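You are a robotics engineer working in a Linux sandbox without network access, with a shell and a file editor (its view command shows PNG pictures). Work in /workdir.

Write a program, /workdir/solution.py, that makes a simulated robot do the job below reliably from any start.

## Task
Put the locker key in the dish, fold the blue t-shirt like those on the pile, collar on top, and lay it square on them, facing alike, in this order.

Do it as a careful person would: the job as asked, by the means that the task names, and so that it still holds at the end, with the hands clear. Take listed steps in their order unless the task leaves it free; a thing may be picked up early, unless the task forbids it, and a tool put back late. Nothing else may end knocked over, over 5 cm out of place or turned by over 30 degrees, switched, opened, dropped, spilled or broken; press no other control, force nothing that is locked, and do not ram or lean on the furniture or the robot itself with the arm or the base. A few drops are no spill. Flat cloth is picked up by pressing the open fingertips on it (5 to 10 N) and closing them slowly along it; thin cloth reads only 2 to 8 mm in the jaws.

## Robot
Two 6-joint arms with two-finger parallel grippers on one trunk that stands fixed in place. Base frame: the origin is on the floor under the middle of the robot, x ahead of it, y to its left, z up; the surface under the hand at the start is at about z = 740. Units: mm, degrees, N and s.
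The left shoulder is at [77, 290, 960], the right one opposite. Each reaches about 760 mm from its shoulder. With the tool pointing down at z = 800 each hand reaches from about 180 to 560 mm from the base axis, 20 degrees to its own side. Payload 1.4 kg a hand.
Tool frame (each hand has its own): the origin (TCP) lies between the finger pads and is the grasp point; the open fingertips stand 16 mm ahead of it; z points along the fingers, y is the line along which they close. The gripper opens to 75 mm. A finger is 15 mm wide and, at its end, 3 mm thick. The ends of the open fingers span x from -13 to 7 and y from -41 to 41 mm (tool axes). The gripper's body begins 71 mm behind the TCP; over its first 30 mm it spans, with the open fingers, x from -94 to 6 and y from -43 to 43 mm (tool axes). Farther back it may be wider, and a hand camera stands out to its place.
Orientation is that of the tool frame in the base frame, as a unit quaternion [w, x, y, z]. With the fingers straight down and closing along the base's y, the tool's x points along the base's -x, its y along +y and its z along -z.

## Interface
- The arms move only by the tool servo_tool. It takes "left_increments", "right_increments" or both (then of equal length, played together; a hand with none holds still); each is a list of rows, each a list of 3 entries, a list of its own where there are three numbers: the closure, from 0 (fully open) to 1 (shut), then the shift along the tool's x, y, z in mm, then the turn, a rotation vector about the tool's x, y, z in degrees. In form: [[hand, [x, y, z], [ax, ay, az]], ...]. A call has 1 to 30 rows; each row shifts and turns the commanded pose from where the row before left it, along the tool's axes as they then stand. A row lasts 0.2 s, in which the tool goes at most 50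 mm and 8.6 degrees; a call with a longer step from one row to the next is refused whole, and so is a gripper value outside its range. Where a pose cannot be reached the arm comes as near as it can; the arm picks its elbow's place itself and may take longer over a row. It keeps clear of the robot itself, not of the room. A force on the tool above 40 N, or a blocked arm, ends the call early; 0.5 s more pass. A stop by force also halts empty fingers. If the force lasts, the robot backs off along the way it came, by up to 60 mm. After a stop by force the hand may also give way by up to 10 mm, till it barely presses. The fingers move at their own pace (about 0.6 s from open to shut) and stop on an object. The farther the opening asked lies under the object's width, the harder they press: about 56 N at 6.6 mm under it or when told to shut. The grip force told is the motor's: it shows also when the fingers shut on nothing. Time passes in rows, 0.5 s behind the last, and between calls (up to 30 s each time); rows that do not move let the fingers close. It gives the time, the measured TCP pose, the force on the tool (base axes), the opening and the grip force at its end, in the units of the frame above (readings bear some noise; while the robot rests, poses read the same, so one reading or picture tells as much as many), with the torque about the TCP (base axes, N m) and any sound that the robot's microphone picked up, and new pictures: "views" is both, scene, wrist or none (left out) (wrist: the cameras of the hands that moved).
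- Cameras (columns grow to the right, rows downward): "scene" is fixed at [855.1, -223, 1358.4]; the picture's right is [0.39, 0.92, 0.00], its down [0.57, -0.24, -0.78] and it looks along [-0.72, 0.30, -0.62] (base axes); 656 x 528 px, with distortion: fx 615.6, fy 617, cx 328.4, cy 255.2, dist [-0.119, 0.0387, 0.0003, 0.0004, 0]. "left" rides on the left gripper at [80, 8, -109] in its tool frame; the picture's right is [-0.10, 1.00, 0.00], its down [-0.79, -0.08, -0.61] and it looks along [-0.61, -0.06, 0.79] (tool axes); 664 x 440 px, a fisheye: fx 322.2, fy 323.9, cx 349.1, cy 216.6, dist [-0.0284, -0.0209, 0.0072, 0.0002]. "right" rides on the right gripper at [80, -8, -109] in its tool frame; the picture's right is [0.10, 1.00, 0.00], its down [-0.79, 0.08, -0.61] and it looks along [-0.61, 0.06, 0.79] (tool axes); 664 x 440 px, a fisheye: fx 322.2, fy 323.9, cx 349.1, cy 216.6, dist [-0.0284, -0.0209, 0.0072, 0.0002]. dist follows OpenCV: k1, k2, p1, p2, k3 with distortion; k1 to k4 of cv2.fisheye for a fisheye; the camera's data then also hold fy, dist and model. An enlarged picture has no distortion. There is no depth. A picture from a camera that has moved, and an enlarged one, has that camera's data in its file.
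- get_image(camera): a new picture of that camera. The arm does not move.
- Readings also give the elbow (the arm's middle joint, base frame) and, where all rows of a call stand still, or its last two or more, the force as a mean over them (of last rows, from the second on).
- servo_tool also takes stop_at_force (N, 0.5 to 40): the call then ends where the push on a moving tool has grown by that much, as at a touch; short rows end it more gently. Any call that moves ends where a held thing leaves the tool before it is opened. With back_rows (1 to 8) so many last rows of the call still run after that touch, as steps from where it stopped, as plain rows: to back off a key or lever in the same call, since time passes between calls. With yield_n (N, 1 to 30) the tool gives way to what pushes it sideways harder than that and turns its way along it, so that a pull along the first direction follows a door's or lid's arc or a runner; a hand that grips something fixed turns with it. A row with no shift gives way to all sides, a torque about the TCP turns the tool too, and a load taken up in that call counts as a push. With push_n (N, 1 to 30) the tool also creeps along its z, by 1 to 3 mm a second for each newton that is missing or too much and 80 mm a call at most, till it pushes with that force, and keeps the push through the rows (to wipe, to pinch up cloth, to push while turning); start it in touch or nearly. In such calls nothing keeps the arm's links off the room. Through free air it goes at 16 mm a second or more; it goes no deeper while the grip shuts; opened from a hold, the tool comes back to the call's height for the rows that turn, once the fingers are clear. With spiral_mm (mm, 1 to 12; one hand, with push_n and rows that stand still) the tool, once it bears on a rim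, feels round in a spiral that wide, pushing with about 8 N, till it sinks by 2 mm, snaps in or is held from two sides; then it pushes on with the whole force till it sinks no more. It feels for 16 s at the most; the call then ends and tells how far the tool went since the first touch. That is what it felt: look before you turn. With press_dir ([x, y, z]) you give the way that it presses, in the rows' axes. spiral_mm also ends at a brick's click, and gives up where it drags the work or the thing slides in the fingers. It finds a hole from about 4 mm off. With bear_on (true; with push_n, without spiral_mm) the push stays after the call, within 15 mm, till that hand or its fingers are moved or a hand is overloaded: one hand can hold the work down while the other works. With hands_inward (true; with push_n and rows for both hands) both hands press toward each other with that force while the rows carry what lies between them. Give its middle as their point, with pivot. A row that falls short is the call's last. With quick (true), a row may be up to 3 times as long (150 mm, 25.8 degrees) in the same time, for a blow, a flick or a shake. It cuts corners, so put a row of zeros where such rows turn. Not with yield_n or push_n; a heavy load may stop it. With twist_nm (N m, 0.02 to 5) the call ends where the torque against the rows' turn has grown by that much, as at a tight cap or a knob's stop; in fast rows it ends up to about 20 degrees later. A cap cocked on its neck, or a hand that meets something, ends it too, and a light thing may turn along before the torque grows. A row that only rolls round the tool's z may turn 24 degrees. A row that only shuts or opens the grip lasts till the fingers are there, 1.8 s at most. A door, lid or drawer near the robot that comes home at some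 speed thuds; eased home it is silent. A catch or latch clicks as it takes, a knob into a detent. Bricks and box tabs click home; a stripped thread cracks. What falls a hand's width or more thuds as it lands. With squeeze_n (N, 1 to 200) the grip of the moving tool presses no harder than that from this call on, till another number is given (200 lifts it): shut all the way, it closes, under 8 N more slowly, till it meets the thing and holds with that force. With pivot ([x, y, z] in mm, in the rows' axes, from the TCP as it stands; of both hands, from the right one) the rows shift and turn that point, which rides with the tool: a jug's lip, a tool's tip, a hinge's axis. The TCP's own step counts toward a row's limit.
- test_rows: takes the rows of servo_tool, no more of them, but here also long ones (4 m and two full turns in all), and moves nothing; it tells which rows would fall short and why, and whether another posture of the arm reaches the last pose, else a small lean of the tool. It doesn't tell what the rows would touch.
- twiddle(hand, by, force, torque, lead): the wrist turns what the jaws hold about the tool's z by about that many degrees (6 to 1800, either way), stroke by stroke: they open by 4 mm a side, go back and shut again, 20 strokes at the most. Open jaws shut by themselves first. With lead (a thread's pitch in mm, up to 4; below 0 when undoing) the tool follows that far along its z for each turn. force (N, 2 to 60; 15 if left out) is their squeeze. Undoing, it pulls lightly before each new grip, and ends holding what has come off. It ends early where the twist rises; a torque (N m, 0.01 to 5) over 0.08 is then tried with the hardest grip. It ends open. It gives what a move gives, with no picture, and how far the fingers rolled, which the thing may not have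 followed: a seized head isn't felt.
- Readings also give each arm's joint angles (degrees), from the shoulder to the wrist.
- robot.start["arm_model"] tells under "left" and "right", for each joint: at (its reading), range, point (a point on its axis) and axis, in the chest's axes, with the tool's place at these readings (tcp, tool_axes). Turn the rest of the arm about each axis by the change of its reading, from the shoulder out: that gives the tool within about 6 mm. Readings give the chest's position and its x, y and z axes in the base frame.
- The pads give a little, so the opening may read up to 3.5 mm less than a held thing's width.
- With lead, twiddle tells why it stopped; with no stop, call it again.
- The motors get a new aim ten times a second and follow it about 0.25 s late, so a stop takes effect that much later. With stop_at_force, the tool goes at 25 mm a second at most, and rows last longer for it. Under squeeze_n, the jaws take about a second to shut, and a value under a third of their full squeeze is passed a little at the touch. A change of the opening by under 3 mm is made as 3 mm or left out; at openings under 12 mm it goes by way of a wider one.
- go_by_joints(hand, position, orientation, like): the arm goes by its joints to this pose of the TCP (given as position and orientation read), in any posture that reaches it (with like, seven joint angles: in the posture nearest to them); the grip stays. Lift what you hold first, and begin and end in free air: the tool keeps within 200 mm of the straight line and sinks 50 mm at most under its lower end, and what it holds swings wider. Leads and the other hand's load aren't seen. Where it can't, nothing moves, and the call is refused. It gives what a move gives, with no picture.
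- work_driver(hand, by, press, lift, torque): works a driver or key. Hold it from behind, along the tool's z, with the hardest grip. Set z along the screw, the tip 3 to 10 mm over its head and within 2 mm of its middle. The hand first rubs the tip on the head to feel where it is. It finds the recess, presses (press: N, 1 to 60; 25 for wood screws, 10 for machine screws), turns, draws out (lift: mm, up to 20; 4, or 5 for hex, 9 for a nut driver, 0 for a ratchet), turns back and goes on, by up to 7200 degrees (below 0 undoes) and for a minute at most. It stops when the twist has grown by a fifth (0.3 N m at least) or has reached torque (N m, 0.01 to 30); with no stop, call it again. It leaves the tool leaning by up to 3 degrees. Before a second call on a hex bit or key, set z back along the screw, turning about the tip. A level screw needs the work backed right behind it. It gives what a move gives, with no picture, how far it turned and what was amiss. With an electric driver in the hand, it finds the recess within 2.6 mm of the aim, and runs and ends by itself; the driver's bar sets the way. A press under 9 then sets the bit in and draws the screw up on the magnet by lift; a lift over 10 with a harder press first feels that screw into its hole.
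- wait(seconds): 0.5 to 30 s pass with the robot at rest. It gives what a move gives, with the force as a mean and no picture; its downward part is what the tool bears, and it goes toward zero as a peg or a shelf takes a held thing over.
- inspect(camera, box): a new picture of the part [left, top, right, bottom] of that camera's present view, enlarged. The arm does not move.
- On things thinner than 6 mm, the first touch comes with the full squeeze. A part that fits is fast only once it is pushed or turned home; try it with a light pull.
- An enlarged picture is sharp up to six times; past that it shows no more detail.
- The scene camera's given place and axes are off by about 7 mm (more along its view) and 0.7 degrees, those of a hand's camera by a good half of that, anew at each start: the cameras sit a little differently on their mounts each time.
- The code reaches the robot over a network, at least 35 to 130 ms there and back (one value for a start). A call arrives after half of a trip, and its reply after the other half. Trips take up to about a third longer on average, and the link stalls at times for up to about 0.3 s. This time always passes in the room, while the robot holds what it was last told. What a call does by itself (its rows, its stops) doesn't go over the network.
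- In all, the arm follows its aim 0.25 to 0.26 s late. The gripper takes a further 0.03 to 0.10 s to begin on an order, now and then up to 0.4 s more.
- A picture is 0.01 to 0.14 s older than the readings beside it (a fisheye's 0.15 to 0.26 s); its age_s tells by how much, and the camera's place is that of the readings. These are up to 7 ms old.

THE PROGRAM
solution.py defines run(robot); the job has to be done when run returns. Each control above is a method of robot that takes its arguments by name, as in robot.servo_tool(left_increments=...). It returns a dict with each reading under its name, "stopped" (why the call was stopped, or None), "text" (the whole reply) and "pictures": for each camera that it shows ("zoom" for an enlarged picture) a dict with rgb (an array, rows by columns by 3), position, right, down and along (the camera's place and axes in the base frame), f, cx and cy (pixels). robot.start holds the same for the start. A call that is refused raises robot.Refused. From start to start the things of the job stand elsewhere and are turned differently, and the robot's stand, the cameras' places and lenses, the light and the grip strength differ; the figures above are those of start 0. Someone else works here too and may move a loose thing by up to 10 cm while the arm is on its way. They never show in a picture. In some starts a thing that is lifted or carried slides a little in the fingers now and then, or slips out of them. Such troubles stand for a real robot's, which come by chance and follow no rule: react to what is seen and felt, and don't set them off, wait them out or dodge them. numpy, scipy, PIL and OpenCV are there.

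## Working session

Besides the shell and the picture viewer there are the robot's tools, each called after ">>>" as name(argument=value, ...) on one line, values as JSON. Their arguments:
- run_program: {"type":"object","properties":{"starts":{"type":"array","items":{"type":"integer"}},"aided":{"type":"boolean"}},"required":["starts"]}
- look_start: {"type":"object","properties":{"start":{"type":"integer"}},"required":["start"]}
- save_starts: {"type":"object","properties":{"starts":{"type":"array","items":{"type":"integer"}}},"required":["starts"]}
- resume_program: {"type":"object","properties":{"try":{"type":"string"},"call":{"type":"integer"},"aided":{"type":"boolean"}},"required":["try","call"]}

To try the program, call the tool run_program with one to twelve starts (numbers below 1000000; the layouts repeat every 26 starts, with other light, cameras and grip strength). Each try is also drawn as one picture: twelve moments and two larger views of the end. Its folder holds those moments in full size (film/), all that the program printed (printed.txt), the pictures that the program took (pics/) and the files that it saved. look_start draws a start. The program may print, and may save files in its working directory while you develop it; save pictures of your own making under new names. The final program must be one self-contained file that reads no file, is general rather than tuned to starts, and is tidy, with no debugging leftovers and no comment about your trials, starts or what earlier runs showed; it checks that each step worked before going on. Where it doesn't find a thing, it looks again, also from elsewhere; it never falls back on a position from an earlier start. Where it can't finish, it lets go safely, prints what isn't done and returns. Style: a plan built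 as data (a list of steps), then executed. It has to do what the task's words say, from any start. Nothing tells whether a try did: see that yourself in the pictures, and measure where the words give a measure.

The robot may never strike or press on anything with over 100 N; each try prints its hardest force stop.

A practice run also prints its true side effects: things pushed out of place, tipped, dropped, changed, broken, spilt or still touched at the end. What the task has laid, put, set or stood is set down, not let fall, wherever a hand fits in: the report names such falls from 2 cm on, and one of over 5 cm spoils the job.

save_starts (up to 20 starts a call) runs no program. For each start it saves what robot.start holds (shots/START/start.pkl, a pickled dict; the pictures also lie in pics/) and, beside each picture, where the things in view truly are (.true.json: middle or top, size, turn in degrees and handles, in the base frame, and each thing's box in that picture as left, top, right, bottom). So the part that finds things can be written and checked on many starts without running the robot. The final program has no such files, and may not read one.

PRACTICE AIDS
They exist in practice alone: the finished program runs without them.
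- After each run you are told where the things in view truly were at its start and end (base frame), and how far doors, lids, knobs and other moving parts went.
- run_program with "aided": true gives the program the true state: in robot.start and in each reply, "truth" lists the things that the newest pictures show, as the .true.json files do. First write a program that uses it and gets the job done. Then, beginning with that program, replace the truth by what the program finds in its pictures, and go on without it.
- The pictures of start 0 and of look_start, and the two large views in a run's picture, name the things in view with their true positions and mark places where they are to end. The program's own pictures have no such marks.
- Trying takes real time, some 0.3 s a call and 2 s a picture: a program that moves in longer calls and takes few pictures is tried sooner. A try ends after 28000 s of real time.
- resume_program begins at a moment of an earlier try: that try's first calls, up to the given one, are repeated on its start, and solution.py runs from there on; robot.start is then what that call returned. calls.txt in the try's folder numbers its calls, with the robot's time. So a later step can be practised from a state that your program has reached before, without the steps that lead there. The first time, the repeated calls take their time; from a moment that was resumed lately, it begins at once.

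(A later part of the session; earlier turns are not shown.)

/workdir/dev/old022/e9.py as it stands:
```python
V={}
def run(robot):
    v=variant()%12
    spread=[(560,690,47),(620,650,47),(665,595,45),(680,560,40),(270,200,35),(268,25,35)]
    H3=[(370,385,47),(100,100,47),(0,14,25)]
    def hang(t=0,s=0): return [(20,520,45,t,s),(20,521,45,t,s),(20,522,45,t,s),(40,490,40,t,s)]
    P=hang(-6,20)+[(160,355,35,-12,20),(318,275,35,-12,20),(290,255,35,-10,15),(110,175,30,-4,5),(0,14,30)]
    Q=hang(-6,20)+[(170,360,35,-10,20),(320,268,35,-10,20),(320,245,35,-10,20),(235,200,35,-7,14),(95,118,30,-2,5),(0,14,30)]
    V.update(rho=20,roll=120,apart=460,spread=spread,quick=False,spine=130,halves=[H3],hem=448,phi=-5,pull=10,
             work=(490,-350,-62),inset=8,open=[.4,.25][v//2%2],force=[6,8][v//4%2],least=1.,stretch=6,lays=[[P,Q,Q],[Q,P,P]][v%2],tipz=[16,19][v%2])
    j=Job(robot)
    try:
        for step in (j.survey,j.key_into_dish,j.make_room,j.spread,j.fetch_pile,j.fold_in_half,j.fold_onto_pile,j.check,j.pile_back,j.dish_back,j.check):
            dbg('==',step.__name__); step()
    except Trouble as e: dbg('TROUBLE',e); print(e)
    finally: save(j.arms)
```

```bash
cd /workdir; cat dev/job.py; cat dev/e9.py
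```

```text
# ---------------------------------------------------------------- the job
def outlook(tip, roll, lean):
    return Way(vec(*tip), roll, 0., vec(*lean, 0))


CORNERS = dict(left=outlook((308, 429, 1244), -55, (53, 1)), right=outlook((308, -429, 1244), 55, (53, -1)))
OVER_RIGHT = dict(left=outlook((230, 140, 1120), -3, (12, -25)), right=outlook((345, -221, 1319), -88, (61, -4)))
OVER_LEFT = dict(left=outlook((345, 221, 1319), 88, (61, 4)), right=outlook((230, -140, 1120), 3, (12, 25)))
LANE = 140.                                     # the y along which the shirt is spread
DISH_ASIDE = 485.                               # the y at which the dish is clear of the spread shirt
PILE_NEAR = Fit(vec(490, -350, TABLE), -62., 1.)    # where both hands reach over the pile
PILE_HEIGHT = 39.


def pair(stations, apart, roll=0., right_roll=0.):
    """Way points for both hands at the ends of a level line: (x, y, height, turn, step) of its middle."""
    ways = {h: [] for h in HANDS}
    for x, y, z, turn, step in stations:
        for h in HANDS:
            tip = vec(x, y, TABLE + 5 + z) + SIDE[h] * apart / 2 * toward(turn + 90)
            ahead, wanted = bearing(h, tip), roll + turn + right_roll * (h == 'right')
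            ways[h].append(Way(tip, np.clip(wanted, ahead - 108, ahead + 108), step=step))
    return ways


class Job:
    def __init__(self, robot):
        self.arms = Arms(robot)
        self.dish_home = self.pile_home = None
        self.laid = False
        self.floor = 9.

    # ------------------------------------------------------------ shared moves
    def look(self, **ways):
        self.arms.move(**ways, rest=2, settle=True, views='wrist')
        views = [View(self.arms.now, h, self.arms.offsets[h]) for h in ways]
        self.arms.resync()
        return views

    def look_round(self):
        return [view for poses in (OVER_LEFT, OVER_RIGHT, CORNERS) for view in self.look(**poses)]

    def holds(self, *hands):
        for h in hands:
            if not 1 < self.arms.gap(h) < 25:
                raise Trouble('the %s hand has no cloth' % h)

    def carry(self, **ways):
        self.arms.move(**ways, jolts=2)
        self.holds(*ways)

    def let_go(self, *hands, back=0.):
        ways = {}
        for h in hands:
            w = self.arms.way[h]._replace(grip=.65)
            off = w._replace(tip=w.tip - back * unit(w.lean) + 30 * Z, step=15)
            ways[h] = [raised(w, 1.5), w, raised(w, 1.5), off, Way(off.tip + 100 * Z, w.roll)]
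        self.arms.move(**ways)

    def pinch(self, force=6., **grasps):
        """Pinches the cloth up from just above it; a hand that gets none presses harder."""
        missed = grasps
        for more in (0, 1.5, 3):
            self.arms.pinch(**missed, force=force + more)
            dbg('gaps', [self.arms.gap(h) for h in grasps])  # DEV
            missed = {h: w for h, w in grasps.items() if self.arms.gap(h) < 1}
            if not missed:
                break
            self.arms.move(**{h: [raised(w, 4, grip=1.), raised(w, 6), raised(w, 6), raised(w, 35)]
                              for h, w in missed.items()})
        self.holds(*grasps)

    def take(self, choices, force=6.):
        """Pinches the cloth up with the first of these grasps that the arms can take."""
        for grasps in choices:
            if self.arms.clear(**{h: [raised(w, 170), raised(w, 70), w] for h, w in grasps.items()}):
                dbg('choice', [(round(w.roll), round(norm(w.lean))) for w in grasps.values()])  # DEV
                self.arms.move(**{h: [raised(w, 170), raised(w, 70)] for h, w in grasps.items()})
                self.pinch(force, **grasps)
                return grasps
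        raise Trouble('the arms cannot take the cloth there')

    def stand_clear(self):
        """Sets down what the hands hold and takes them out of the way."""
        arms = self.arms
        busy = [h for h in HANDS if arms.way[h].grip > .9 and arms.gap(h) > 1]
        lowered = {}
        for h in busy:
            w = arms.way[h]
            spot = vec(max(w.tip[0], self.front + 40), w.tip[1], 0)
            height = min(w.tip[2] - TABLE, 20 if arms.gap(h) > 25 else 60)
            lowered[h] = [Way(level(spot, w.tip[2] - TABLE)), Way(level(spot, height), step=30)]
        if busy:
            arms.move(**lowered)
            self.let_go(*busy)
        low = {h: raised(w, 130, step=30) for h, w in arms.way.items() if w.tip[2] < TABLE + 130}
        if low:
            arms.move(**low)
        for h in sorted(HANDS, key=lambda h: -SIDE[h] * arms.way[h].tip[1]):
            arms.move(**{h: CORNERS[h]})

    def survey(self):
        views = [View(self.arms.now, h) for h in HANDS if h in self.arms.now['pictures']] + self.look_round()
        self.arms.offsets = calibrate(views)
        self.front, self.views = table_edge(views[-6:]), views[-2:]
        dbg('survey', self.front, self.arms.offsets)  # DEV

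    # ------------------------------------------------------------ the key and the dish
    def see_dish(self, near):
        """The dish from close by, and that picture; where it is gone, it is sought from afar."""
        grip = float(self.arms.way['left'].grip > .9)
        for _ in range(3):
            view, = self.look(left=upright('left', level(near, 140), 0., grip))
            dish = Map([view], View.dark, 23.).fit(DISH, near, 130, span(0, 45, 3))
            dbg('dish', near, dish)  # DEV
            if dish.score > .45 and norm(dish.at - level(near)) < 50:
                return dish, view
            near = dish.at if dish.score > .45 else find_dish(self.look(left=CORNERS['left']._replace(grip=grip))).at
        raise Trouble('the dish is not in sight')

    def pick_key(self, hand, knob):
        """Lifts the key by its knob; tells how its blade stands to the hand."""
        arms, roll = self.arms, bearing(hand, knob)
        for _ in range(3):
            view, = self.look(**{hand: raised(upright(hand, knob, roll, 0.), 75)})
            seen = knob_pixel(view)
            if seen is None:
                raise Trouble('the key is not under the hand')
            was, knob = knob, view.ground(seen, knob[2] + 2)[0] - 2 * Z
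            if norm(knob - was) < 25:
                break
        blade = blade_heading(view, knob)
        dbg('key', knob, blade)  # DEV
        off = wrap(blade - roll, 180)
        roll += off - np.clip(off, -40, 40)
        grasp = upright(hand, knob + (hand == 'right') * 3 * Z - 2 * Z, roll, .2)
        arms.move(**{hand: [raised(grasp, 50), raised(grasp, 12, step=20)]})
        arms.creep(hand, grasp)
        arms.squeeze(hand, 1.)
        if not 26 < arms.gap(hand) < 38:
            arms.squeeze(hand, .2)
            raise Trouble('the key is not in the fingers')
        arms.move(**{hand: raised(grasp, 75, grip=1.)})
        return blade - roll

    def set_key(self, hand, goal, blade):
        """Sets the key down with its middle at the goal."""
        arms, roll = self.arms, bearing(hand, goal)
        down = upright(hand, goal + 10 * Z - 12 * toward(roll + blade), roll, 1.)
        arms.move(**{hand: [raised(down, 75), raised(down, 12, step=20)]})
        if arms.gap(hand) < 15:
            raise Trouble('the key has left the fingers')
        arms.creep(hand, down)
        arms.squeeze(hand, .38)
        arms.move(**{hand: [raised(down, 50, grip=.38, step=25), raised(down, 160, grip=.38)]})

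    def key_into_dish(self):
        views, self.views = self.views or self.look(**CORNERS), None
        dish, knob = find_dish(views), find_key(views)
        if knob is None:
            knob = find_key(self.look_round())
        if knob is None:
            raise Trouble('the key is not in sight')
        ahead = bearing('left', knob)
        if not can_reach('left', knob, ahead, 28 * toward(ahead)):
            spot = free_spot(views, self.front)
            self.set_key('right', spot, self.pick_key('right', knob))
            seen = find_key(self.look(right=CORNERS['right']))
            knob = level(spot, 12) if seen is None else seen
        if norm(level(knob) - dish.at) > 40:
            blade = self.pick_key('left', knob)
            self.arms.move(left=upright('left', level(dish.at, 95), 0., 1.))
            dish, _ = self.see_dish(dish.at)
            self.set_key('left', level(dish.at, 4), blade)
        self.dish = self.dish_with_key(dish.at)

    def dish_with_key(self, near):
        dish, view = self.see_dish(near)
        knob = find_key([view])
        if knob is None or abs((knob - dish.at) @ rot(Z, dish.angle))[:2].max() > 42:
            raise Trouble('the key is not in the dish')
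        return dish

    def slide_dish(self, goal, near_enough):
        """Draws the dish along by its rim until it is seen at the goal."""
        arms = self.arms
        for _ in range(4):
            dish = self.dish
            if norm(dish.at - goal) < near_enough:
                return
            roll = wrap(dish.angle, 90)
            rim = upright('left', level(dish.at, 9) + 51 * toward(roll + 90), roll, .6)
            end = upright('left', rim.tip + goal - dish.at + 6 * unit(goal - dish.at), roll, 1.)
            arms.move(left=[raised(rim, 60), rim._replace(step=20)], rest=1)
            arms.squeeze('left', 1.)
            if 1 < arms.gap('left') < 15:
                arms.move(left=end._replace(step=30), rest=1)
            arms.squeeze('left', .65)
            arms.move(left=raised(arms.way['left'], 50, step=25))
            self.dish = self.dish_with_key(arms.way['left'].tip - 51 * toward(roll + 90))
        raise Trouble('the dish does not come where it should')

    def dish_aside(self):
        if self.dish_home is None:
            self.dish_home = self.dish.at
        self.slide_dish(level((self.dish.at[0], max(self.dish.at[1], DISH_ASIDE))), 20)
        self.arms.move(left=CORNERS['left'])

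    def dish_back(self):
        if self.dish_home is not None:
            self.dish = self.dish_with_key(self.dish.at)
            self.slide_dish(self.dish_home, 16)
            self.arms.move(left=CORNERS['left'])

    # ------------------------------------------------------------ the pile
    def see_pile(self, near):
        """Where the pile stands, by the stripe of its top shirt."""
        pose, height = OVER_RIGHT['right'], PILE_HEIGHT + 22 * self.laid
        for y in (np.clip(near.at[1] + 270, -221, -90), -300, -60):
            views = self.look(right=pose._replace(tip=vec(pose.tip[0], y, pose.tip[2])))
            stripe = find_stripe(views, placed(near, -STRIPE_TO_MIDDLE, 0), near.angle, height)
            dbg('pile', near[:2], stripe)  # DEV
            if stripe:
                self.views = views
                return stripe._replace(at=placed(stripe, STRIPE_TO_MIDDLE, 0))
        raise Trouble('the pile is not in sight')

    def drag_pile(self, push):
        """Slides the pile by pressing on its top."""
        points, headings, piles = push_path(self.pile, push, 20)
        points, headings = points + [points[-1] + 14 * toward(headings[-1])], np.r_[headings, headings[-1]]
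        ways = [Way(p + (PILE_HEIGHT + 2) * Z, bearing('right', p), 1.) for p in points]
        forces = [5.3 * toward(a) - 6 * Z for a in headings]
        self.arms.move(right=[raised(ways[0], 130), raised(ways[0], 45), raised(ways[0], 22, step=15)])
        self.arms.shove('right', [raised(ways[0], k) for k in (14, 7, 0, 0, 0, 0, 0)] + ways + ways[-1:] * 4,
                        [-f * Z for f in (0, 0, 0, 1.5, 3, 4.5, 6)] + forces + forces[-1:] + [-f * Z for f in (4.8, 2.4, 0)])
        self.arms.move(right=raised(ways[-1], 130))
        return piles[-1]

    def push_pile(self, pushes):
        """Slides the pile by its side, with the fingertips just over the table, by the first push that has room."""
        arms = self.arms
        for push in pushes:
            ways, room = side_push(self.pile, push)
            if room > -4:
                break
        else:
            raise Trouble('the hand cannot get at the pile')
        dbg('push', np.round([push.point.real, push.point.imag, np.degrees(np.angle(push.way)), push.amount]), room, ways[0].roll, ways[0].lean)  # DEV
        _, headings, piles = push_path(self.pile, push, 22)
        first, last = toward(headings[0]), toward(headings[-1])
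        ways = [ways[0]._replace(tip=ways[0].tip - k * STAND_OFF * first) for k in (1, .5)] + ways
        start = ways[0]._replace(tip=level(ways[0].tip, self.floor))
        arms.move(right=[raised(start, 170), raised(start, 70), raised(start, 25, step=20)])
        if start.tip[0] > self.front + 25:
            arms.shove('right', [raised(start, k) for k in (15, 6, 0, 0, 0, 0)], [-f * Z for f in (0, 0, 0, 2.5, 5, 5)])
            self.floor = np.clip(arms.tip('right')[2] - TABLE, -4, 16)
            dbg('floor', arms.tip('right')[2] - TABLE)  # DEV
            arms.move(right=raised(start, 25))
        try:
            arms.creep('right', *[w._replace(tip=level(w.tip, self.floor + V['hover'])) for w in ways])
        except Trouble as e:
            dbg('STOP', e)  # DEV
        dbg('pushed')  # DEV
        end = arms.way['right']
        end = end._replace(tip=end.tip - .7 * STAND_OFF * last + 14 * Z, step=20)
        arms.move(right=[end, raised(end, 170, step=47)])
        return piles[-1]

    def slide_pile(self, goal, leftmost):
        for count in range(10):
            slack = count * self.laid
            if norm(self.pile.at - goal.at) < 18 + 1.5 * slack and abs(self.pile.angle - goal.angle) < 6 + slack:
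                return
            pushes = next_pushes(self.pile, goal, min(self.front + 90, goal.at[0]), leftmost, not self.laid)
            if not pushes:
                break
            if not self.laid: dbg('drag', np.round([pushes[0].point.real, np.degrees(np.angle(pushes[0].way)), pushes[0].amount]))  # DEV
            self.pile = self.see_pile(self.push_pile(pushes) if self.laid else self.drag_pile(pushes[0]))
        raise Trouble('the pile does not come where it should')

    def fetch_pile(self):
        self.pile = self.see_pile(Fit(vec(540, -480, TABLE), 0., 1.) if self.pile_home is None else self.pile)
        if self.pile_home is None:
            self.pile_home = self.pile
        self.slide_pile(PILE_NEAR, -120)

    def pile_back(self):
        if self.pile_home is not None:
            self.pile = self.see_pile(self.pile)
            self.slide_pile(self.pile_home, 0)

    # ------------------------------------------------------------ the shirt
    def find_corner(self, outline, near, radius, angle, looks):
        """A corner of the hem, from the first of these looks that shows it well."""
        fits = []
        for poses in looks:
            fits.append(Map(self.look(**poses)).fit(outline, near, radius, span(angle, 21, 3)))
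            dbg('corner', fits[-1])  # DEV
            if fits[-1].score > .7:
                break
        best = max(fits, key=lambda fit: fit.score)
        if best.score < .45:
            raise Trouble('a corner of the hem is not in sight')
        return best

    def spread(self):
        """Takes the hem by its corners, lifts the shirt and draws it flat toward the robot."""
        arms = self.arms
        corner = self.find_corner(NEAR_HEM_CORNER, vec(self.front + 60, 230, 0), 150, -90,
                                  [dict(right=OVER_LEFT['right']), dict(left=CORNERS['left'])])
        spot = placed(corner, 20, 26)
        near = upright('right', spot, bearing('right', spot) - 20, .4)
        arms.move(right=[Way(vec(max(self.front + 90, 330), -50, 950), 45, .4), raised(near, 70)])
        self.pinch(right=near)
        end = level(spot + vec(3, -376, 0), 60)
        self.carry(right=[raised(near, 40, grip=1.), Way(end + vec(-10, 170, 0), near.roll), Way(end, 90)])
        corner = self.find_corner(FAR_HEM_CORNER, end + 432 * toward(67), 70, -23,
                                  [dict(left=CORNERS['left']), dict(left=sighting('left', level(end) + 432 * toward(67), -20))])
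        far = upright('left', placed(corner, 22, -22), corner.angle, .4)
        arms.move(left=raised(far, 70))
        self.pinch(left=far)
        for path in ([(430, 250, 47), (330, 560, 47), (330, 705, 40), (330, 706, 40)],
                     [(560, 690, 47), (620, 650, 47), (665, 595, 45), (680, 560, 40), (270, 200, 35), (268, 25, 35)]):
            self.carry(**pair([(x, LANE, z, 0, step) for x, z, step in path], 460, 0, 120))
        self.let_go(*HANDS)

    def fold_in_half(self):
        """Lifts the shirt by both sides at its waist, so that it hangs double, and lays it down chest up."""
        views = self.look(**CORNERS)
        stripe, top = find_stripe(views, vec(600, LANE, 0), 0.), Map(views)
        if not stripe:
            raise Trouble('the shirt does not lie flat, chest up')
        stripe = stripe._replace(angle=stripe.angle / 2 + 2.5)
        line = placed(stripe, -V['spine'], 0)
        reach = {h: top.extent(line, stripe.angle + 90 * SIDE[h], 275) for h in HANDS}
        dbg('flat', stripe, reach)  # DEV
        self.take([{h: upright(h, line + (reach[h] - 20) * toward(stripe.angle + 90 * SIDE[h]), stripe.angle + 90, .4)
                    for h in HANDS}])
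        x, y, _ = line
        self.half = Fit(vec(max(331, self.front + 14), LANE, TABLE), -5., 1.)
        apart = max(sum(reach.values()) - 30, 445)
        self.carry(**pair([(x, y, 60, stripe.angle, 30), (x + 30, LANE, 410, 0, 40)], apart, 90))
        ways = pair([(*placed(self.half, d, 0)[:2], z, self.half.angle, step) for d, z, step in
                     ((min(370, 715 - self.half.at[0]), 385, 47), (100, 100, 47), (0, 14, 25))], apart, 90)
        for h in HANDS:
            ways[h][-1] = ways[h][-1]._replace(lean=30 * toward(self.half.angle))
        self.carry(**ways)
        self.let_go(*HANDS, back=12)

    def sight_pile(self):
        """The pile as each hand sees it from near where it will lay the shirt."""
        self.pile = pile = self.see_pile(self.pile)
        stripe, seen = placed(pile, -STRIPE_TO_MIDDLE, 0), {}
        dbg('mark', Fit(stripe, pile.angle, 1))  # DEV
        for h in ('right', 'left'):
            views = self.look(**{h: sighting(h, placed(pile, -STRIPE_TO_MIDDLE, -40) + PILE_HEIGHT * Z, pile.angle, 300.)})
            seen[h] = find_stripe(views, stripe, pile.angle, PILE_HEIGHT) or pile._replace(at=stripe)
            dbg('sight', seen[h])  # DEV
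            if h == 'right':
                self.arms.move(right=CORNERS['right'])
        angle = np.mean([pile.angle] + [s.angle for s in seen.values()])
        return {h: Fit(s.at + STRIPE_TO_MIDDLE * toward(angle), angle, 1.) for h, s in seen.items()}

    def sight_half(self):
        """The doubled shirt: its stripe as the left hand sees it, its neck as the right does, and how far it reaches."""
        far = self.look(**CORNERS)
        stripe = find_stripe(far, placed(self.half, 125, 0), self.half.angle, 8.)
        if not stripe:
            raise Trouble('the shirt does not lie doubled, chest up')
        crease = Map(far, height=6.).fit([(0, 160), (0, -160)], placed(stripe, -125, 0), 40, span(self.half.angle, 12, 1))
        axis = Fit(stripe.at, (stripe.angle + crease.angle) / 2, 1.)
        dbg('half', stripe, crease.angle, crease.score, Map(far, height=6.).extent(placed(axis, 0, -INSET), axis.angle + 180, 180))  # DEV
        left, right = self.look(left=sighting('left', placed(axis, -62, 10), axis.angle, 370.),
                                right=sighting('right', placed(axis, 175, -90), axis.angle))
        chest = find_stripe([left], axis.at, axis.angle, 8.) or axis
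        shoulders = Map([right], height=5.)
        neck = shoulders.fit(NECKLINE, placed(axis, STRIPE_TO_NECK, 0), 44, span(axis.angle, 14, 2), 6)
        dbg('close', chest, neck)  # DEV
        if neck.score < .55:
            neck = axis._replace(at=placed(axis, STRIPE_TO_NECK, 0))
        angle = (axis.angle + 2 * heading(neck.at - chest.at)) / 3
        chest, neck = chest._replace(angle=angle), neck._replace(angle=angle)
        back = Map([left], height=8.).extent(placed(chest, 0, -INSET), angle + 180, 180)
        front = STRIPE_TO_NECK - 70 + shoulders.extent(placed(neck, -70, -INSET), angle, 100)
        dbg('reach', back, front, angle)  # DEV
        return chest, neck, back, front

    def fold_onto_pile(self):
        """Lifts the doubled shirt along the line of its right fold and lays it to and fro, so that both sides go under."""
        piles = self.sight_pile()
        chest, neck, back, front = self.sight_half()
        ahead = min(165, front - 22, V['hem'] - 2 * back - 28)
        rear, fore = placed(chest, 18 - back, -INSET), placed(neck, ahead - STRIPE_TO_NECK, -INSET)
        roll = chest.angle
        grasps = self.take((dict(left=Way(rear, roll - a, .25, lean * toward(roll - a)),
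                                 right=upright('right', fore, roll + b, .25))
                            for a, b in ((0, 0), (12, 0), (15, 12), (24, 20), (32, 28), (42, 36))
                            for lean in (14, 25, 36)), 8.)
        apart, along = norm(fore - rear) + 6, (ahead + 18 - 212) / 2
        x, y, _ = (rear + fore) / 2
        ways = pair([(x, y, 100, roll + 90, 30), (x - 30, y - 10, 400, roll + 70, 40),
                     (x - 60, y - 60, 550, roll + 55, 40)], apart, -90)
        for h, grasp in grasps.items():
            ways[h][0] = raised(grasp, 100, grip=1., step=30)
            ways[h][1] = ways[h][1]._replace(lean=grasp.lean)
        self.carry(**ways)
        ways = {h: pair([(*placed(pile, along + shift, across)[:2], z + PILE_HEIGHT, pile.angle + 90 + turn, step)
                         for across, z, step, turn, shift in V['lay']], apart, -90)[h] for h, pile in piles.items()}
        for h in HANDS:
            ways[h][-1] = ways[h][-1]._replace(lean=30 * toward(piles[h].angle + 90))
        self.carry(**{h: w[:3] for h, w in ways.items()})
        self.laid = True
        self.carry(**{h: w[3:] for h, w in ways.items()})
        self.let_go(*HANDS, back=12)

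    def check(self):
        self.look(**CORNERS)
        self.pile = self.see_pile(self.pile)
        dbg('laid', measure(self.views, self.pile.at, self.pile.angle, 50.))  # DEV
V={}
def run(robot):
    v=variant()%12
    P=[(-96,528,45,-6,20),(-96,529,45,-6,20),(-96,530,45,-6,20),(-76,498,40,-6,20),(44,363,35,-12,20),(200,283,35,-12,20),(172,263,35,-10,15),(-16,180,30,-4,5),(-137,14,30,0,0)]
    V.update(spine=[130,137][v%2],hem=440,lay=P,hover=9)
    j=Job(robot)
    try:
        for step in (j.survey,j.key_into_dish,j.dish_aside,j.spread,j.fetch_pile,j.fold_in_half,j.fold_onto_pile,j.check,j.pile_back,j.dish_back,j.check):
            dbg('==',step.__name__); step()
    except Trouble as e: dbg('TROUBLE',e); print(e); j.stand_clear()
    finally: save(j.arms)
```

```bash
cd /workdir; cat dev/see.py dev/cal.py dev/shape.py dev/push.py dev/dbg.py
```

```text
# ---------------------------------------------------------------- pictures
FINGERS = np.array([[250, 160], [284, 160], [292, 315], [420, 315], [414, 156], [450, 156],
                    [590, 320], [530, 440], [170, 440], [120, 320]])


class View:
    """A hand camera's picture, placed by the arm's joint angles and their offsets."""

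    def __init__(self, reply, hand, offsets=np.zeros(6)):
        self.hand, self.camera = hand, reply['pictures'][hand]
        c = self.camera
        self.rgb, self.read_at = c['rgb'], np.array(c['position'], float)
        self.read_axes = np.c_[c['right'], c['down'], c['along']]
        self.lens = np.array([[c['f'], 0, c['cx']], [0, c['fy'], c['cy']], [0, 0, 1.]]), np.array(c['dist'], float)
        self.jacobian = jacobian(hand, joints(reply, hand), self.read_at)
        self.free = np.ones(self.rgb.shape[:2], 'u1')
        cv2.fillPoly(self.free, [FINGERS], 0)
        shut = int(1.15 * (75 - reply[hand + '_finger_gap']))
        if shut > 3:
            cv2.rectangle(self.free, (250, 156), (292 + shut, 440), 0, -1)
            cv2.rectangle(self.free, (414 - shut, 156), (450, 440), 0, -1)
        self.place(offsets)

    def place(self, offsets):
        d = self.jacobian @ np.radians(offsets)
        self.at, self.axes = self.read_at + 1000 * d[:3], Rot.from_rotvec(d[3:]).as_matrix() @ self.read_axes

    def pixels(self, points):
        (K, k), d = self.lens, (points - self.at) @ self.axes
        r = np.hypot(d[..., 0], d[..., 1]) + 1e-9
        a = np.arctan2(r, d[..., 2])
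        s = a * np.polyval(np.r_[k[::-1], 1], a * a) / r
        return np.where(a < 1.05, K[0, 0] * d[..., 0] * s + K[0, 2], -9).astype('f4'), \
            (K[1, 1] * d[..., 1] * s + K[1, 2]).astype('f4')

    def rays(self, pixels):
        n = cv2.fisheye.undistortPoints(np.asarray(pixels, float).reshape(-1, 1, 2), *self.lens)[:, 0]
        n = np.c_[n, np.ones(len(n))]
        return n / np.linalg.norm(n, axis=1, keepdims=True)

    def ground(self, pixels, z=TABLE):
        d = self.rays(pixels) @ self.axes.T
        return self.at + d * ((z - self.at[2]) / d[:, 2])[:, None]

    def sample(self, image, points):
        return cv2.remap(image, *self.pixels(points), cv2.INTER_LINEAR)

    @functools.cache
    def colours(self):
        """The picture's colours as fractions of the table's."""
        rgb = cv2.GaussianBlur(self.rgb, (0, 0), .8).astype('f4') + 2
        grey = rgb.mean(2)
        return rgb / np.median(rgb[(grey > .85 * np.percentile(grey[self.free > 0], 93)) & (self.free > 0)], 0)

    def cloth(self):
        c = self.colours()
        return (c[..., 2] > 1.25 * c[..., 0]) & (c.mean(2) < .7) | self.stripe()

    def stripe(self):
        r, g, b = np.moveaxis(self.colours(), 2, 0)
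        return (r > 1.7 * b) & (g > 1.25 * b) & (r > .4)

    def dark(self):
        c = self.colours()
        return (c[..., 2] < 1.25 * c[..., 0]) & (c.max(2) < .45)


def grid(box, pitch, z):
    """Points at height z over (x0, x1, y0, y1), laid out as a picture with the far left corner first."""
    x, y = np.meshgrid(np.arange(box[1], box[0], -pitch), np.arange(box[3], box[2], -pitch), indexing='ij')
    return np.dstack([x, y, np.full(x.shape, z)])


def blobs(mask):
    """The connected parts of a mask, the largest first."""
    n, labels, stats, _ = cv2.connectedComponentsWithStats(mask.astype('u1'))
    return [labels == k + 1 for k in np.argsort(-stats[1:, cv2.CC_STAT_AREA])[:8]]


def knob_pixel(view):
    """Where the key's red knob is in the picture, or None."""
    c = view.colours()
    red = (c[..., 0] > 1.9 * c[..., 1]) & (c[..., 0] > 1.9 * c[..., 2]) & (c[..., 1] < 1.35 * c[..., 2]) \
        & (c[..., 0] > .2) & (view.free > 0)
    for blob in blobs(cv2.morphologyEx(red.astype('u1'), cv2.MORPH_CLOSE, np.ones((5, 5)))):
        hull = cv2.convexHull(cv2.findNonZero(blob.astype('u1')))
        m = cv2.moments(hull)
        if m['m00'] < 40 or not view.free[cv2.dilate(blob.astype('u1'), np.ones((5, 5))) > 0].all():
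            continue
        pixel = vec(m['m10'], m['m01']) / m['m00']
        width = 2 * np.sqrt(m['m00'] / np.pi) * norm(view.ground(pixel, TABLE + 12)[0] - view.at) / view.lens[0][0, 0]
        if 22 < width < 46:
            return pixel


Fit = namedtuple('Fit', 'at angle score')


class Map:
    """A top view of one kind of thing, by the nearest camera: 1 where it is, -1 where it is not, 0 where none sees."""
    BOX, PITCH = (120, 980, -860, 780), 2.

    def __init__(self, views, kind=View.cloth, height=3., solid=False):
        points = grid(self.BOX, self.PITCH, TABLE + height)
        self.points, self.value = points, np.zeros(points.shape[:2], 'f4')
        nearest = np.full(self.value.shape, np.inf)
        for w in views:
            distance = np.linalg.norm(points - w.at, axis=2)
            seen = (w.sample(w.free.astype('f4'), points) > .99) & (distance < nearest)
            mask = kind(w).astype('f4')
            value = w.sample(mask, points)
            if solid:       # the sides of a block show beside its top; its foot tells them apart
                value = np.minimum(value, w.sample(mask, points - height * Z))
            self.value[seen], nearest[seen] = 2 * value[seen] - 1, distance[seen]

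    def cell(self, p):
        return np.stack([self.BOX[3] - p[..., 1], self.BOX[1] - p[..., 0]], -1) / self.PITCH

    def inside(self, polygon):
        return cv2.fillPoly(np.zeros(self.value.shape, 'u1'), [np.rint(self.cell(polygon)).astype('i4')], 1) > 0

    def extent(self, start, angle, limit, width=16.):
        """How far the thing reaches from a point along a heading."""
        steps = np.arange(0, limit, 1.)
        points = start + steps[:, None, None] * toward(angle) + span(0, width / 2)[:, None] * toward(angle + 90)
        value = cv2.remap(self.value, *np.moveaxis(self.cell(points), 2, 0).astype('f4'), cv2.INTER_LINEAR).mean(1)
        return steps[np.argmax(np.cumsum(np.where(value > 0, .5, 1) * value))]

    def fit(self, outline, near, radius, angles, band=9):
        """Where, and how turned, a piece of outline (the thing on its left) fits best; the score is 1 at most."""
        line = np.vstack([np.linspace(a, b, int(norm(np.subtract(b, a))) + 1) for a, b in zip(outline, outline[1:])])
        inward = np.gradient(line, axis=0) @ [[0, 1], [-1, 0]]
        inward /= np.linalg.norm(inward, axis=1, keepdims=True) + 1e-9
        depth = np.arange(-band + .5, band)
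        probes = np.pad((line + depth[:, None, None] * inward).reshape(-1, 2), ((0, 0), (0, 1)))
        weight = np.repeat(np.sign(depth), len(line)) / len(probes)
        k, r = int(np.linalg.norm(probes, axis=1).max() / self.PITCH) + 2, int(radius / self.PITCH)
        u, v = np.rint(self.cell(near)).astype(int)
        patch = cv2.warpAffine(self.value, vec([1, 0, k + r - u], [0, 1, k + r - v]), (2 * (k + r) + 1,) * 2)
        best = Fit(level(near), 0., -1.)
        for angle in angles:
            kernel = np.zeros((2 * k + 1,) * 2, 'f4')
            np.add.at(kernel, tuple(np.rint(k - (probes @ rot(Z, angle).T)[:, :2] / self.PITCH).astype(int).T), weight)
            _, score, _, (du, dv) = cv2.minMaxLoc(cv2.matchTemplate(patch, kernel, cv2.TM_CCORR))
            if score > best.score:
                best = Fit(vec(self.BOX[1] - (v + dv - r) * self.PITCH, self.BOX[3] - (u + du - r) * self.PITCH, TABLE),
                           float(angle), score)
        return best


def placed(fit, x, y):
    """The point (x, y) of a fitted thing, on the table."""
    return fit.at + x * toward(fit.angle) + y * toward(fit.angle + 90)


def rectangle(length, width):
    return [(length / 2 * i, width / 2 * j) for i, j in ((1, 1), (-1, 1), (-1, -1), (1, -1), (1, 1))]


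def span(middle, half, step=2.):
    return middle + np.arange(-half, half + .01, step)


# ---------------------------------------------------------------- finding the joints' offsets
OFFSET_SPREAD = vec(.35, .35, .35, 2.5, 2.5, 2.5) # degrees, fixed for a run
JOINT_PLAY = vec(.1, .1, .1, .5, .4, 1.)          # degrees, from picture to picture


def features(view):
    u, v = view.pixels(grid((150, 950, -800, 700), 1.5, TABLE + 15))
    grey = (255 * np.clip(view.colours().mean(2) / 1.15, 0, 1) ** .6).astype('u1')
    usable = cv2.erode(cv2.remap(view.free, u, v, cv2.INTER_NEAREST), np.ones((13, 13)))
    points, marks = cv2.SIFT_create(1200, contrastThreshold=.008).detectAndCompute(
        cv2.remap(grey, u, v, cv2.INTER_LINEAR), usable)
    p = np.array([k.pt for k in points], 'f4').reshape(-1, 2)
    if len(p) < 8:
        return None
    return p, marks, view.rays(np.hstack([cv2.remap(m, p[:, :1], p[:, 1:], cv2.INTER_LINEAR) for m in (u, v)]))


def matches(views):
    found, pairs = [features(w) for w in views], []
    for a, b in itertools.combinations(range(len(views)), 2):
        if found[a] is None or found[b] is None:
            continue
        (pa, ma, ra), (pb, mb, rb) = found[a], found[b]
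        ij = [(m.queryIdx, m.trainIdx) for m, n in cv2.BFMatcher().knnMatch(ma, mb, k=2)
              if m.distance < .8 * n.distance and norm(pa[m.queryIdx] - pb[m.trainIdx]) < 90]
        if len(ij) >= 8:
            i, j = np.array(ij).T
            good = cv2.estimateAffine2D(pa[i], pb[j], ransacReprojThreshold=20.)[1]
            if good is not None and good.sum() >= 6:
                pairs += [(a, b, ra[m], rb[n]) for m, n in np.array(ij)[good[:, 0] > 0][:100]]
    return pairs


def calibrate(views):
    """The joint offsets of both arms with which the pictures agree about the things on the table."""
    pairs = matches(views)
    if len(pairs) < 40:
        raise Trouble('the pictures have too little in common')
    ia, ib, ra, rb = (np.array(c) for c in zip(*pairs))
    band = vec(TABLE - 10, TABLE + 75)

    def errors(x):
        x = x.reshape(-1, 6)
        for w, play in zip(views, x[2:]):
            w.place(x[HANDS.index(w.hand)] * OFFSET_SPREAD + play * JOINT_PLAY)
        axes, at = np.array([w.axes for w in views]), np.array([w.at for w in views])
        a, b = np.einsum('nij,nj->ni', axes[ia], ra), np.einsum('nij,nj->ni', axes[ib], rb)
        d, ab = at[ib] - at[ia], (a * b).sum(1)
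        far, near = ((at[ia, 2, None] - band) / np.maximum(-a[:, 2:], .05)).T
        t = np.clip(((d * a).sum(1) - ab * (d * b).sum(1)) / np.maximum(1 - ab * ab, 1e-6), near, far)
        seen = a * t[:, None] - d
        return 320 * (seen / np.linalg.norm(seen, axis=1, keepdims=True) - b)

    x = np.zeros(6 * (2 + len(views)))
    for soft in (30, 20, 10, 5, 3, 2, 1.5, 1.5):
        e = errors(x)
        weight = 1 / (1 + (e * e).sum(1, keepdims=True) / soft ** 2) / max(1.5, soft / 4)
        J = np.array([((errors(x + 1e-3 * d) - e) * weight).ravel() * 1e3 for d in np.eye(len(x))]).T
        x = x - np.linalg.solve(J.T @ J + np.eye(len(x)), J.T @ (e * weight).ravel() + x)
    errors(x)
    return {h: x[6 * i:6 * i + 6] * OFFSET_SPREAD for i, h in enumerate(HANDS)}


# ---------------------------------------------------------------- outlines (x toward the collar, y to the left)
NEAR_HEM_CORNER = [(0, 80), (0, 0), (80, 0)]
FAR_HEM_CORNER = [(45, 0), (0, 0), (0, -140)]
HALF_NECKLINE = [(0, 0), (2, 45), (8, 60), (18, 69), (8, 78), (0, 100)]
NECKLINE = [(x, -y) for x, y in HALF_NECKLINE[:0:-1]] + HALF_NECKLINE
LENGTH, WIDTH = 355., 274.              # of a folded shirt
STRIPE_TO_MIDDLE, STRIPE_TO_NECK, STRIPE_TO_HEM = 47., 198., 440.
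INSET = WIDTH / 2 - 6                   # from the shirt's middle line to where it is held for a side fold
DISH = rectangle(110, 110)


def table_edge(views):
    """The x of the table's near edge."""
    points = grid((140, 420, -300, 300), 2., TABLE)
    rises = []
    for w in views:
        shade = np.where(w.sample(w.free, points) > 0, w.sample(w.colours().min(2), points), np.nan)
        rises.append(np.clip(shade[:-4] - shade[4:], -.15, .15))
    return points[2 + np.argmax(np.nansum(np.hstack(rises), 1)), 0, 0]


def find_dish(views):
    return Map(views, View.dark, 14.).fit(DISH, vec(440, 350, 0), 290, span(0, 45, 6))


def free_spot(views, front):
    """A bare place on the table that both hands reach."""
    cloth = Map(views)
    room = cv2.distanceTransform((cloth.value < 0).astype('u1'), cv2.DIST_L2, 3) * cloth.PITCH
    free = cloth.points[(room > 52) & (cloth.points[..., 0] > front + 42) & (cloth.points[..., 1] < 100)]
    if not len(free):
        raise Trouble('there is no bare place to pass the key')
    return level(free[np.argmin(np.linalg.norm(free - vec(60, 300, TABLE), axis=1))])


def find_key(views):
    """The middle of the key's knob, from one picture or more, or None."""
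    seen = [(w, p) for w, p in ((w, knob_pixel(w)) for w in views) if p is not None]
    if not seen:
        return None
    guesses = [np.array([w.ground(p, TABLE + h)[0] for w, p in seen]) for h in np.arange(12, 80, 2.)]
    return min(guesses, key=lambda g: g.std(0).sum() + .08 * g[0, 2]).mean(0)


def blade_heading(view, knob):
    """The way that the key's blade points: the darkest grey spoke round the knob."""
    angles = np.arange(0, 360, 5.)
    ring = np.array([[knob - 6 * Z + r * toward(a) for r in range(26, 38, 2)] for a in angles])
    shade = np.where(view.sample(view.cloth().astype('u1') | ~view.free & 1, ring) > 0, 1,
                     view.sample(view.colours().max(2), ring)).mean(1)
    return angles[np.argmax(np.minimum(np.roll(shade, 4), np.roll(shade, -4)) - shade)]


def find_stripe(views, near, angle, height=4.):
    """The middle of the stripe on a shirt's chest and the way to the collar; None unless all of it shows."""
    top = Map(views, View.stripe, height)
    mask = (top.value > 0) & (np.linalg.norm(top.points - level(near), axis=2) < 260)
    parts = blobs(cv2.dilate(mask.astype('u1'), np.ones((15, 15))))
    points = top.points[parts[0] & mask] if parts else []
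    if len(points) < 60:
        return None
    along = np.linalg.svd(points - points.mean(0), full_matrices=False)[2][0]
    ends = np.percentile((points - points.mean(0)) @ along, [1, 99])
    if np.ptp(ends) < 140:
        return None
    return Fit(level(points.mean(0) + ends.mean() * along), angle + wrap(heading(along) + 90 - angle, 180), np.ptp(ends))


Shape = namedtuple('Shape', 'at angle length width skew sticks_out off_centre')


def measure(views, near, angle, height, apart=None):
    """The folded cloth at a place: its middle, the way its collar points, its size and how neat it is."""
    top = Map(views, height=height, solid=True)
    mask = top.value > 0
    if apart is not None:
        mask &= ~top.inside(np.array([placed(apart, *c) for c in rectangle(apart.length + 30, apart.width + 36)]))
    mask = cv2.morphologyEx(mask.astype('u1'), cv2.MORPH_CLOSE, np.ones((9, 9)))
    parts = [b for b in blobs(cv2.morphologyEx(mask, cv2.MORPH_OPEN, np.ones((3, 3)))) if b.sum() > 8000]
    if not parts:
        return None
    blob = min(parts, key=lambda b: norm(level(top.points[b].mean(0)) - level(near)))
    points = top.points[blob]
    middle = level(points.mean(0))

    def borders(u, v, share):
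        cuts = np.linspace(*np.percentile(u, [50 - share, 50 + share]), 16)
        rows = [v[abs(u - c) < 3] for c in cuts]
        return cuts, np.array([r.min() - 1 if len(r) else 0 for r in rows]), \
            np.array([r.max() + 1 if len(r) else 0 for r in rows])

    for _ in range(3):
        u, v = ((points - middle) @ rot(Z, angle))[:, :2].T
        cuts, right, left = borders(u, v, 40)
        angle += np.degrees(np.arctan(np.polyfit(cuts, (left + right) / 2, 1)[0]))
    across, back, front = borders(v, u, 40)
    left_side, right_side, back_side = np.median(left), np.median(right), np.median(back)
    front_side = np.median(front[5:11]) + 16
    axis = (left_side + right_side) / 2
    stripe = (Map(views, View.stripe, height).value > 0) & blob
    s = (top.points[stripe] - middle) @ toward(angle + 90)
    out = max(v.max() - left_side, right_side - v.min(), back_side - u.min(), u.max() - front_side)
    frame = Fit(middle, angle, 1.)
    return Shape(placed(frame, (front_side + back_side) / 2, axis), angle, front_side - back_side,
                 left_side - right_side, np.degrees(np.arctan(np.polyfit(across, back, 1)[0])), out,
                 np.percentile(s, [2, 98]).mean() - axis if len(s) > 60 else np.inf)


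# ---------------------------------------------------------------- sliding the pile (points of the table as complex numbers)
FRICTION_RADIUS = 120.
TOP_LEVER = .5              # pressing on top draws the middle of the friction toward the fingers
STAND_OFF = 40.
HAND_HULL = np.array([(x, y * (3 + 22 * t), 16 - 87 * t) for t in (0, .3, .5, .75, 1) for x in (7, -13 - 65 * t) for y in (-1, 1)]
                     + [(x, y * 50, -71) for x in (-94, 6) for y in (-1, 1)]
                     + [(x, y * 28, z) for x, z in ((58, -90), (102, -90), (102, -130)) for y in (-1, 1)])
Push = namedtuple('Push', 'point way lever amount')


def flat(p):
    return p[0] + 1j * p[1]


def slid(push):
    """How the pile's middle shifts, in the pile's own axes, and how it turns under (arrays of) pushes."""
    turn = push.amount * push.lever * (np.conj(push.point) * push.way).imag / FRICTION_RADIUS ** 2
    return (1 - push.lever) * push.point * (1 - np.exp(1j * turn)) \
        + push.way * push.amount * np.exp(.5j * turn) * np.sinc(turn / 2 / np.pi), turn


def next_pushes(pile, goal, nearest, leftmost, from_top):
    """Pushes by the right hand, ranked by how well they and up to two more bring the pile to the goal."""
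    a, b = LENGTH / 2, WIDTH / 2
    spots = [(side * (depth + 1j * along), -side * np.exp(1j * slant), 1.)
             for side, depth, half in ((-1, a, b - 35), (1j, b, a - 45), (-1j, b, a - 45))
             for along in np.linspace(-half, half, 5) for slant in (-.35, 0, .35)]
    if from_top:
        spots = [(x, np.exp(1j * np.radians(k)), TOP_LEVER) for x in (50 - a, 0, a - 65) for k in range(0, 360, 15)]
    amounts = np.geomspace(12, 230 if from_top else 130, 10)
    pushes = Push(*(np.array(c) for c in zip(*[(*s, d) for s in spots for d in amounts])))
    shift, turn = slid(pushes)
    base, corners = flat((60, -300)), [x * a + 1j * y * b for x in (-1, 1) for y in (-1, 1)]

    def outcome(at, angle, effort):
        at, angle, effort = at[:, None], angle[:, None], effort[:, None]
        axis, end, end_axis = np.exp(1j * angle), at + np.exp(1j * angle) * shift, np.exp(1j * (angle + turn))
        bad = (end.real < nearest) | (np.max([(end + end_axis * c).imag for c in corners], 0) > leftmost) | (abs(turn) > .9)
        for middle, ax, back in ((at, axis, STAND_OFF * (not from_top)), (end, end_axis, 0)):
            arm = middle + ax * (pushes.point - back * pushes.way) - base
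            inward = -(ax * pushes.way * np.conj(arm)).real / abs(arm)
            bad = bad | (abs(arm) > 660) | (arm.real < 200) | (not from_top) & (abs(arm) + back * -inward > 585 - 75 * inward)
        miss = np.hypot(abs(end - flat(goal.at)), 130 * (angle + turn - np.radians(goal.angle)))
        return end, angle + turn, effort + 5 + .04 * pushes.amount + .1 * miss + 1e3 * bad, miss

    states, first = (vec(1) * flat(pile.at), np.radians([pile.angle]), vec(0)), None
    best = np.full(len(shift), np.inf)
    for _ in range(3):
        *states, miss = outcome(*states)
        cost = states[2] + miss
        first = np.broadcast_to(np.arange(len(shift)) if first is None else first[:, None], cost.shape)
        np.minimum.at(best, first, cost)
        keep = np.argsort(cost, None)[:900]
        states, first = [s.ravel()[keep] for s in states], first.ravel()[keep]
    return [Push(*(c[k] for c in pushes)) for k in np.argsort(best)[:30] if best[k] < 1e3]


def push_path(pile, push, pitch):
    """The places that the fingertips pass, the heading of the push at each, and the pile as it then stands."""
    axis = np.exp(1j * np.radians(pile.angle))
    shift, turn = slid(push)
    rows = int(max(push.amount, abs(shift + (np.exp(1j * turn) - 1) * push.point)) / pitch) + 2
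    shift, turn = slid(push._replace(amount=np.linspace(0, push.amount, rows)))
    points = flat(pile.at) + axis * (shift + np.exp(1j * turn) * push.point)
    piles = [pile._replace(at=level(pile.at + vec(s.real, s.imag, 0)), angle=pile.angle + np.degrees(t))
             for s, t in zip(axis * shift, turn)]
    return [vec(p.real, p.imag, TABLE) for p in points], pile.angle + np.degrees(np.angle(push.way) + turn), piles


def room_for_hand(pile, way):
    """How far the hand stays from a shirt that lies on the pile while the fingertips touch the pile."""
    p, R = tool_pose(way.tip, way.roll, way.lean)
    u, v, h = ((p + HAND_HULL @ R.T - pile.at) @ rot(Z, pile.angle)).T
    aside = np.maximum(abs(u) - LENGTH / 2, abs(v) - WIDTH / 2)
    room = np.maximum(aside - aside[:4].min(), h - 85)[4:] * 30 / h[4:].clip(30, 50)
    return min(room.min(), 2 * (h[4:].min() - 20), 9 * inverse('right', p, R)[1] - 18)


def side_push(pile, push):
    """Way points for a push on the side of the pile, in the hand's roomiest pose, and that room."""
    points, headings, piles = push_path(pile, push, 22)

    def way(k, roll, lean):
        ahead, roll = toward(headings[k]), roll + headings[k] - headings.mean()
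        tip = points[k] + 17 * Z - 6 * ahead
        return Way(tip, roll, 1., reaching('right', tip, roll, lean * ahead))

    def room(pose):
        return min(room_for_hand(piles[k], way(k, *pose)) for k in (0, -1))
    pose = max(itertools.product(span(bearing('right', points[len(points) // 2]), 100, 10), (8, 14, 20)),
               key=lambda pose: min(room(pose), 8) - .3 * pose[1])
    return [way(k, *pose) for k in range(len(points))], room(pose)

# DEVBLOCK
import pickle, os, time
np.set_printoptions(precision=1,suppress=True,linewidth=160)
T0=[time.time()]
def dbg(*a):
    with open('dbg.txt','a') as f: print(*a,file=f)
def note(s):
    r=s.now; r['cmd']=dict(s.command); r['offsets']=s.offsets; s.log.append(r)
    out=f"#{len(s.log)-1} t={r['t']} ({time.time()-T0[0]:.0f}s) {''.join(k[0] for k in r.get('pictures',{}))}"; T0[0]=time.time()
    for h in HANDS:
        p,R=s.pose(h)
        out+=f" | {h[0]} {p.round().astype(int)} e{(p-s.command[h][0]).round().astype(int)} F{np.round(r[h+'_contact_force']).astype(int)} g{r[h+'_finger_gap']}"
    dbg(out, r['stopped'] or '', [l for l in r['text'].split('\n') if not l.startswith(('t:','left_','right_','chest','left joints','right joints'))] or '')
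def save(s): pickle.dump(s.log,open('log.pkl','wb'))
def variant(): return int(os.getcwd().split('start')[-1].split('_')[0])//26
def truth(s,name='blue t-shirt'):
    for r in s.log[::-1]:
        for t in r.get('truth',[]):
            if t['name']==name and 'centre' in t: return t
# ENDDEV
```

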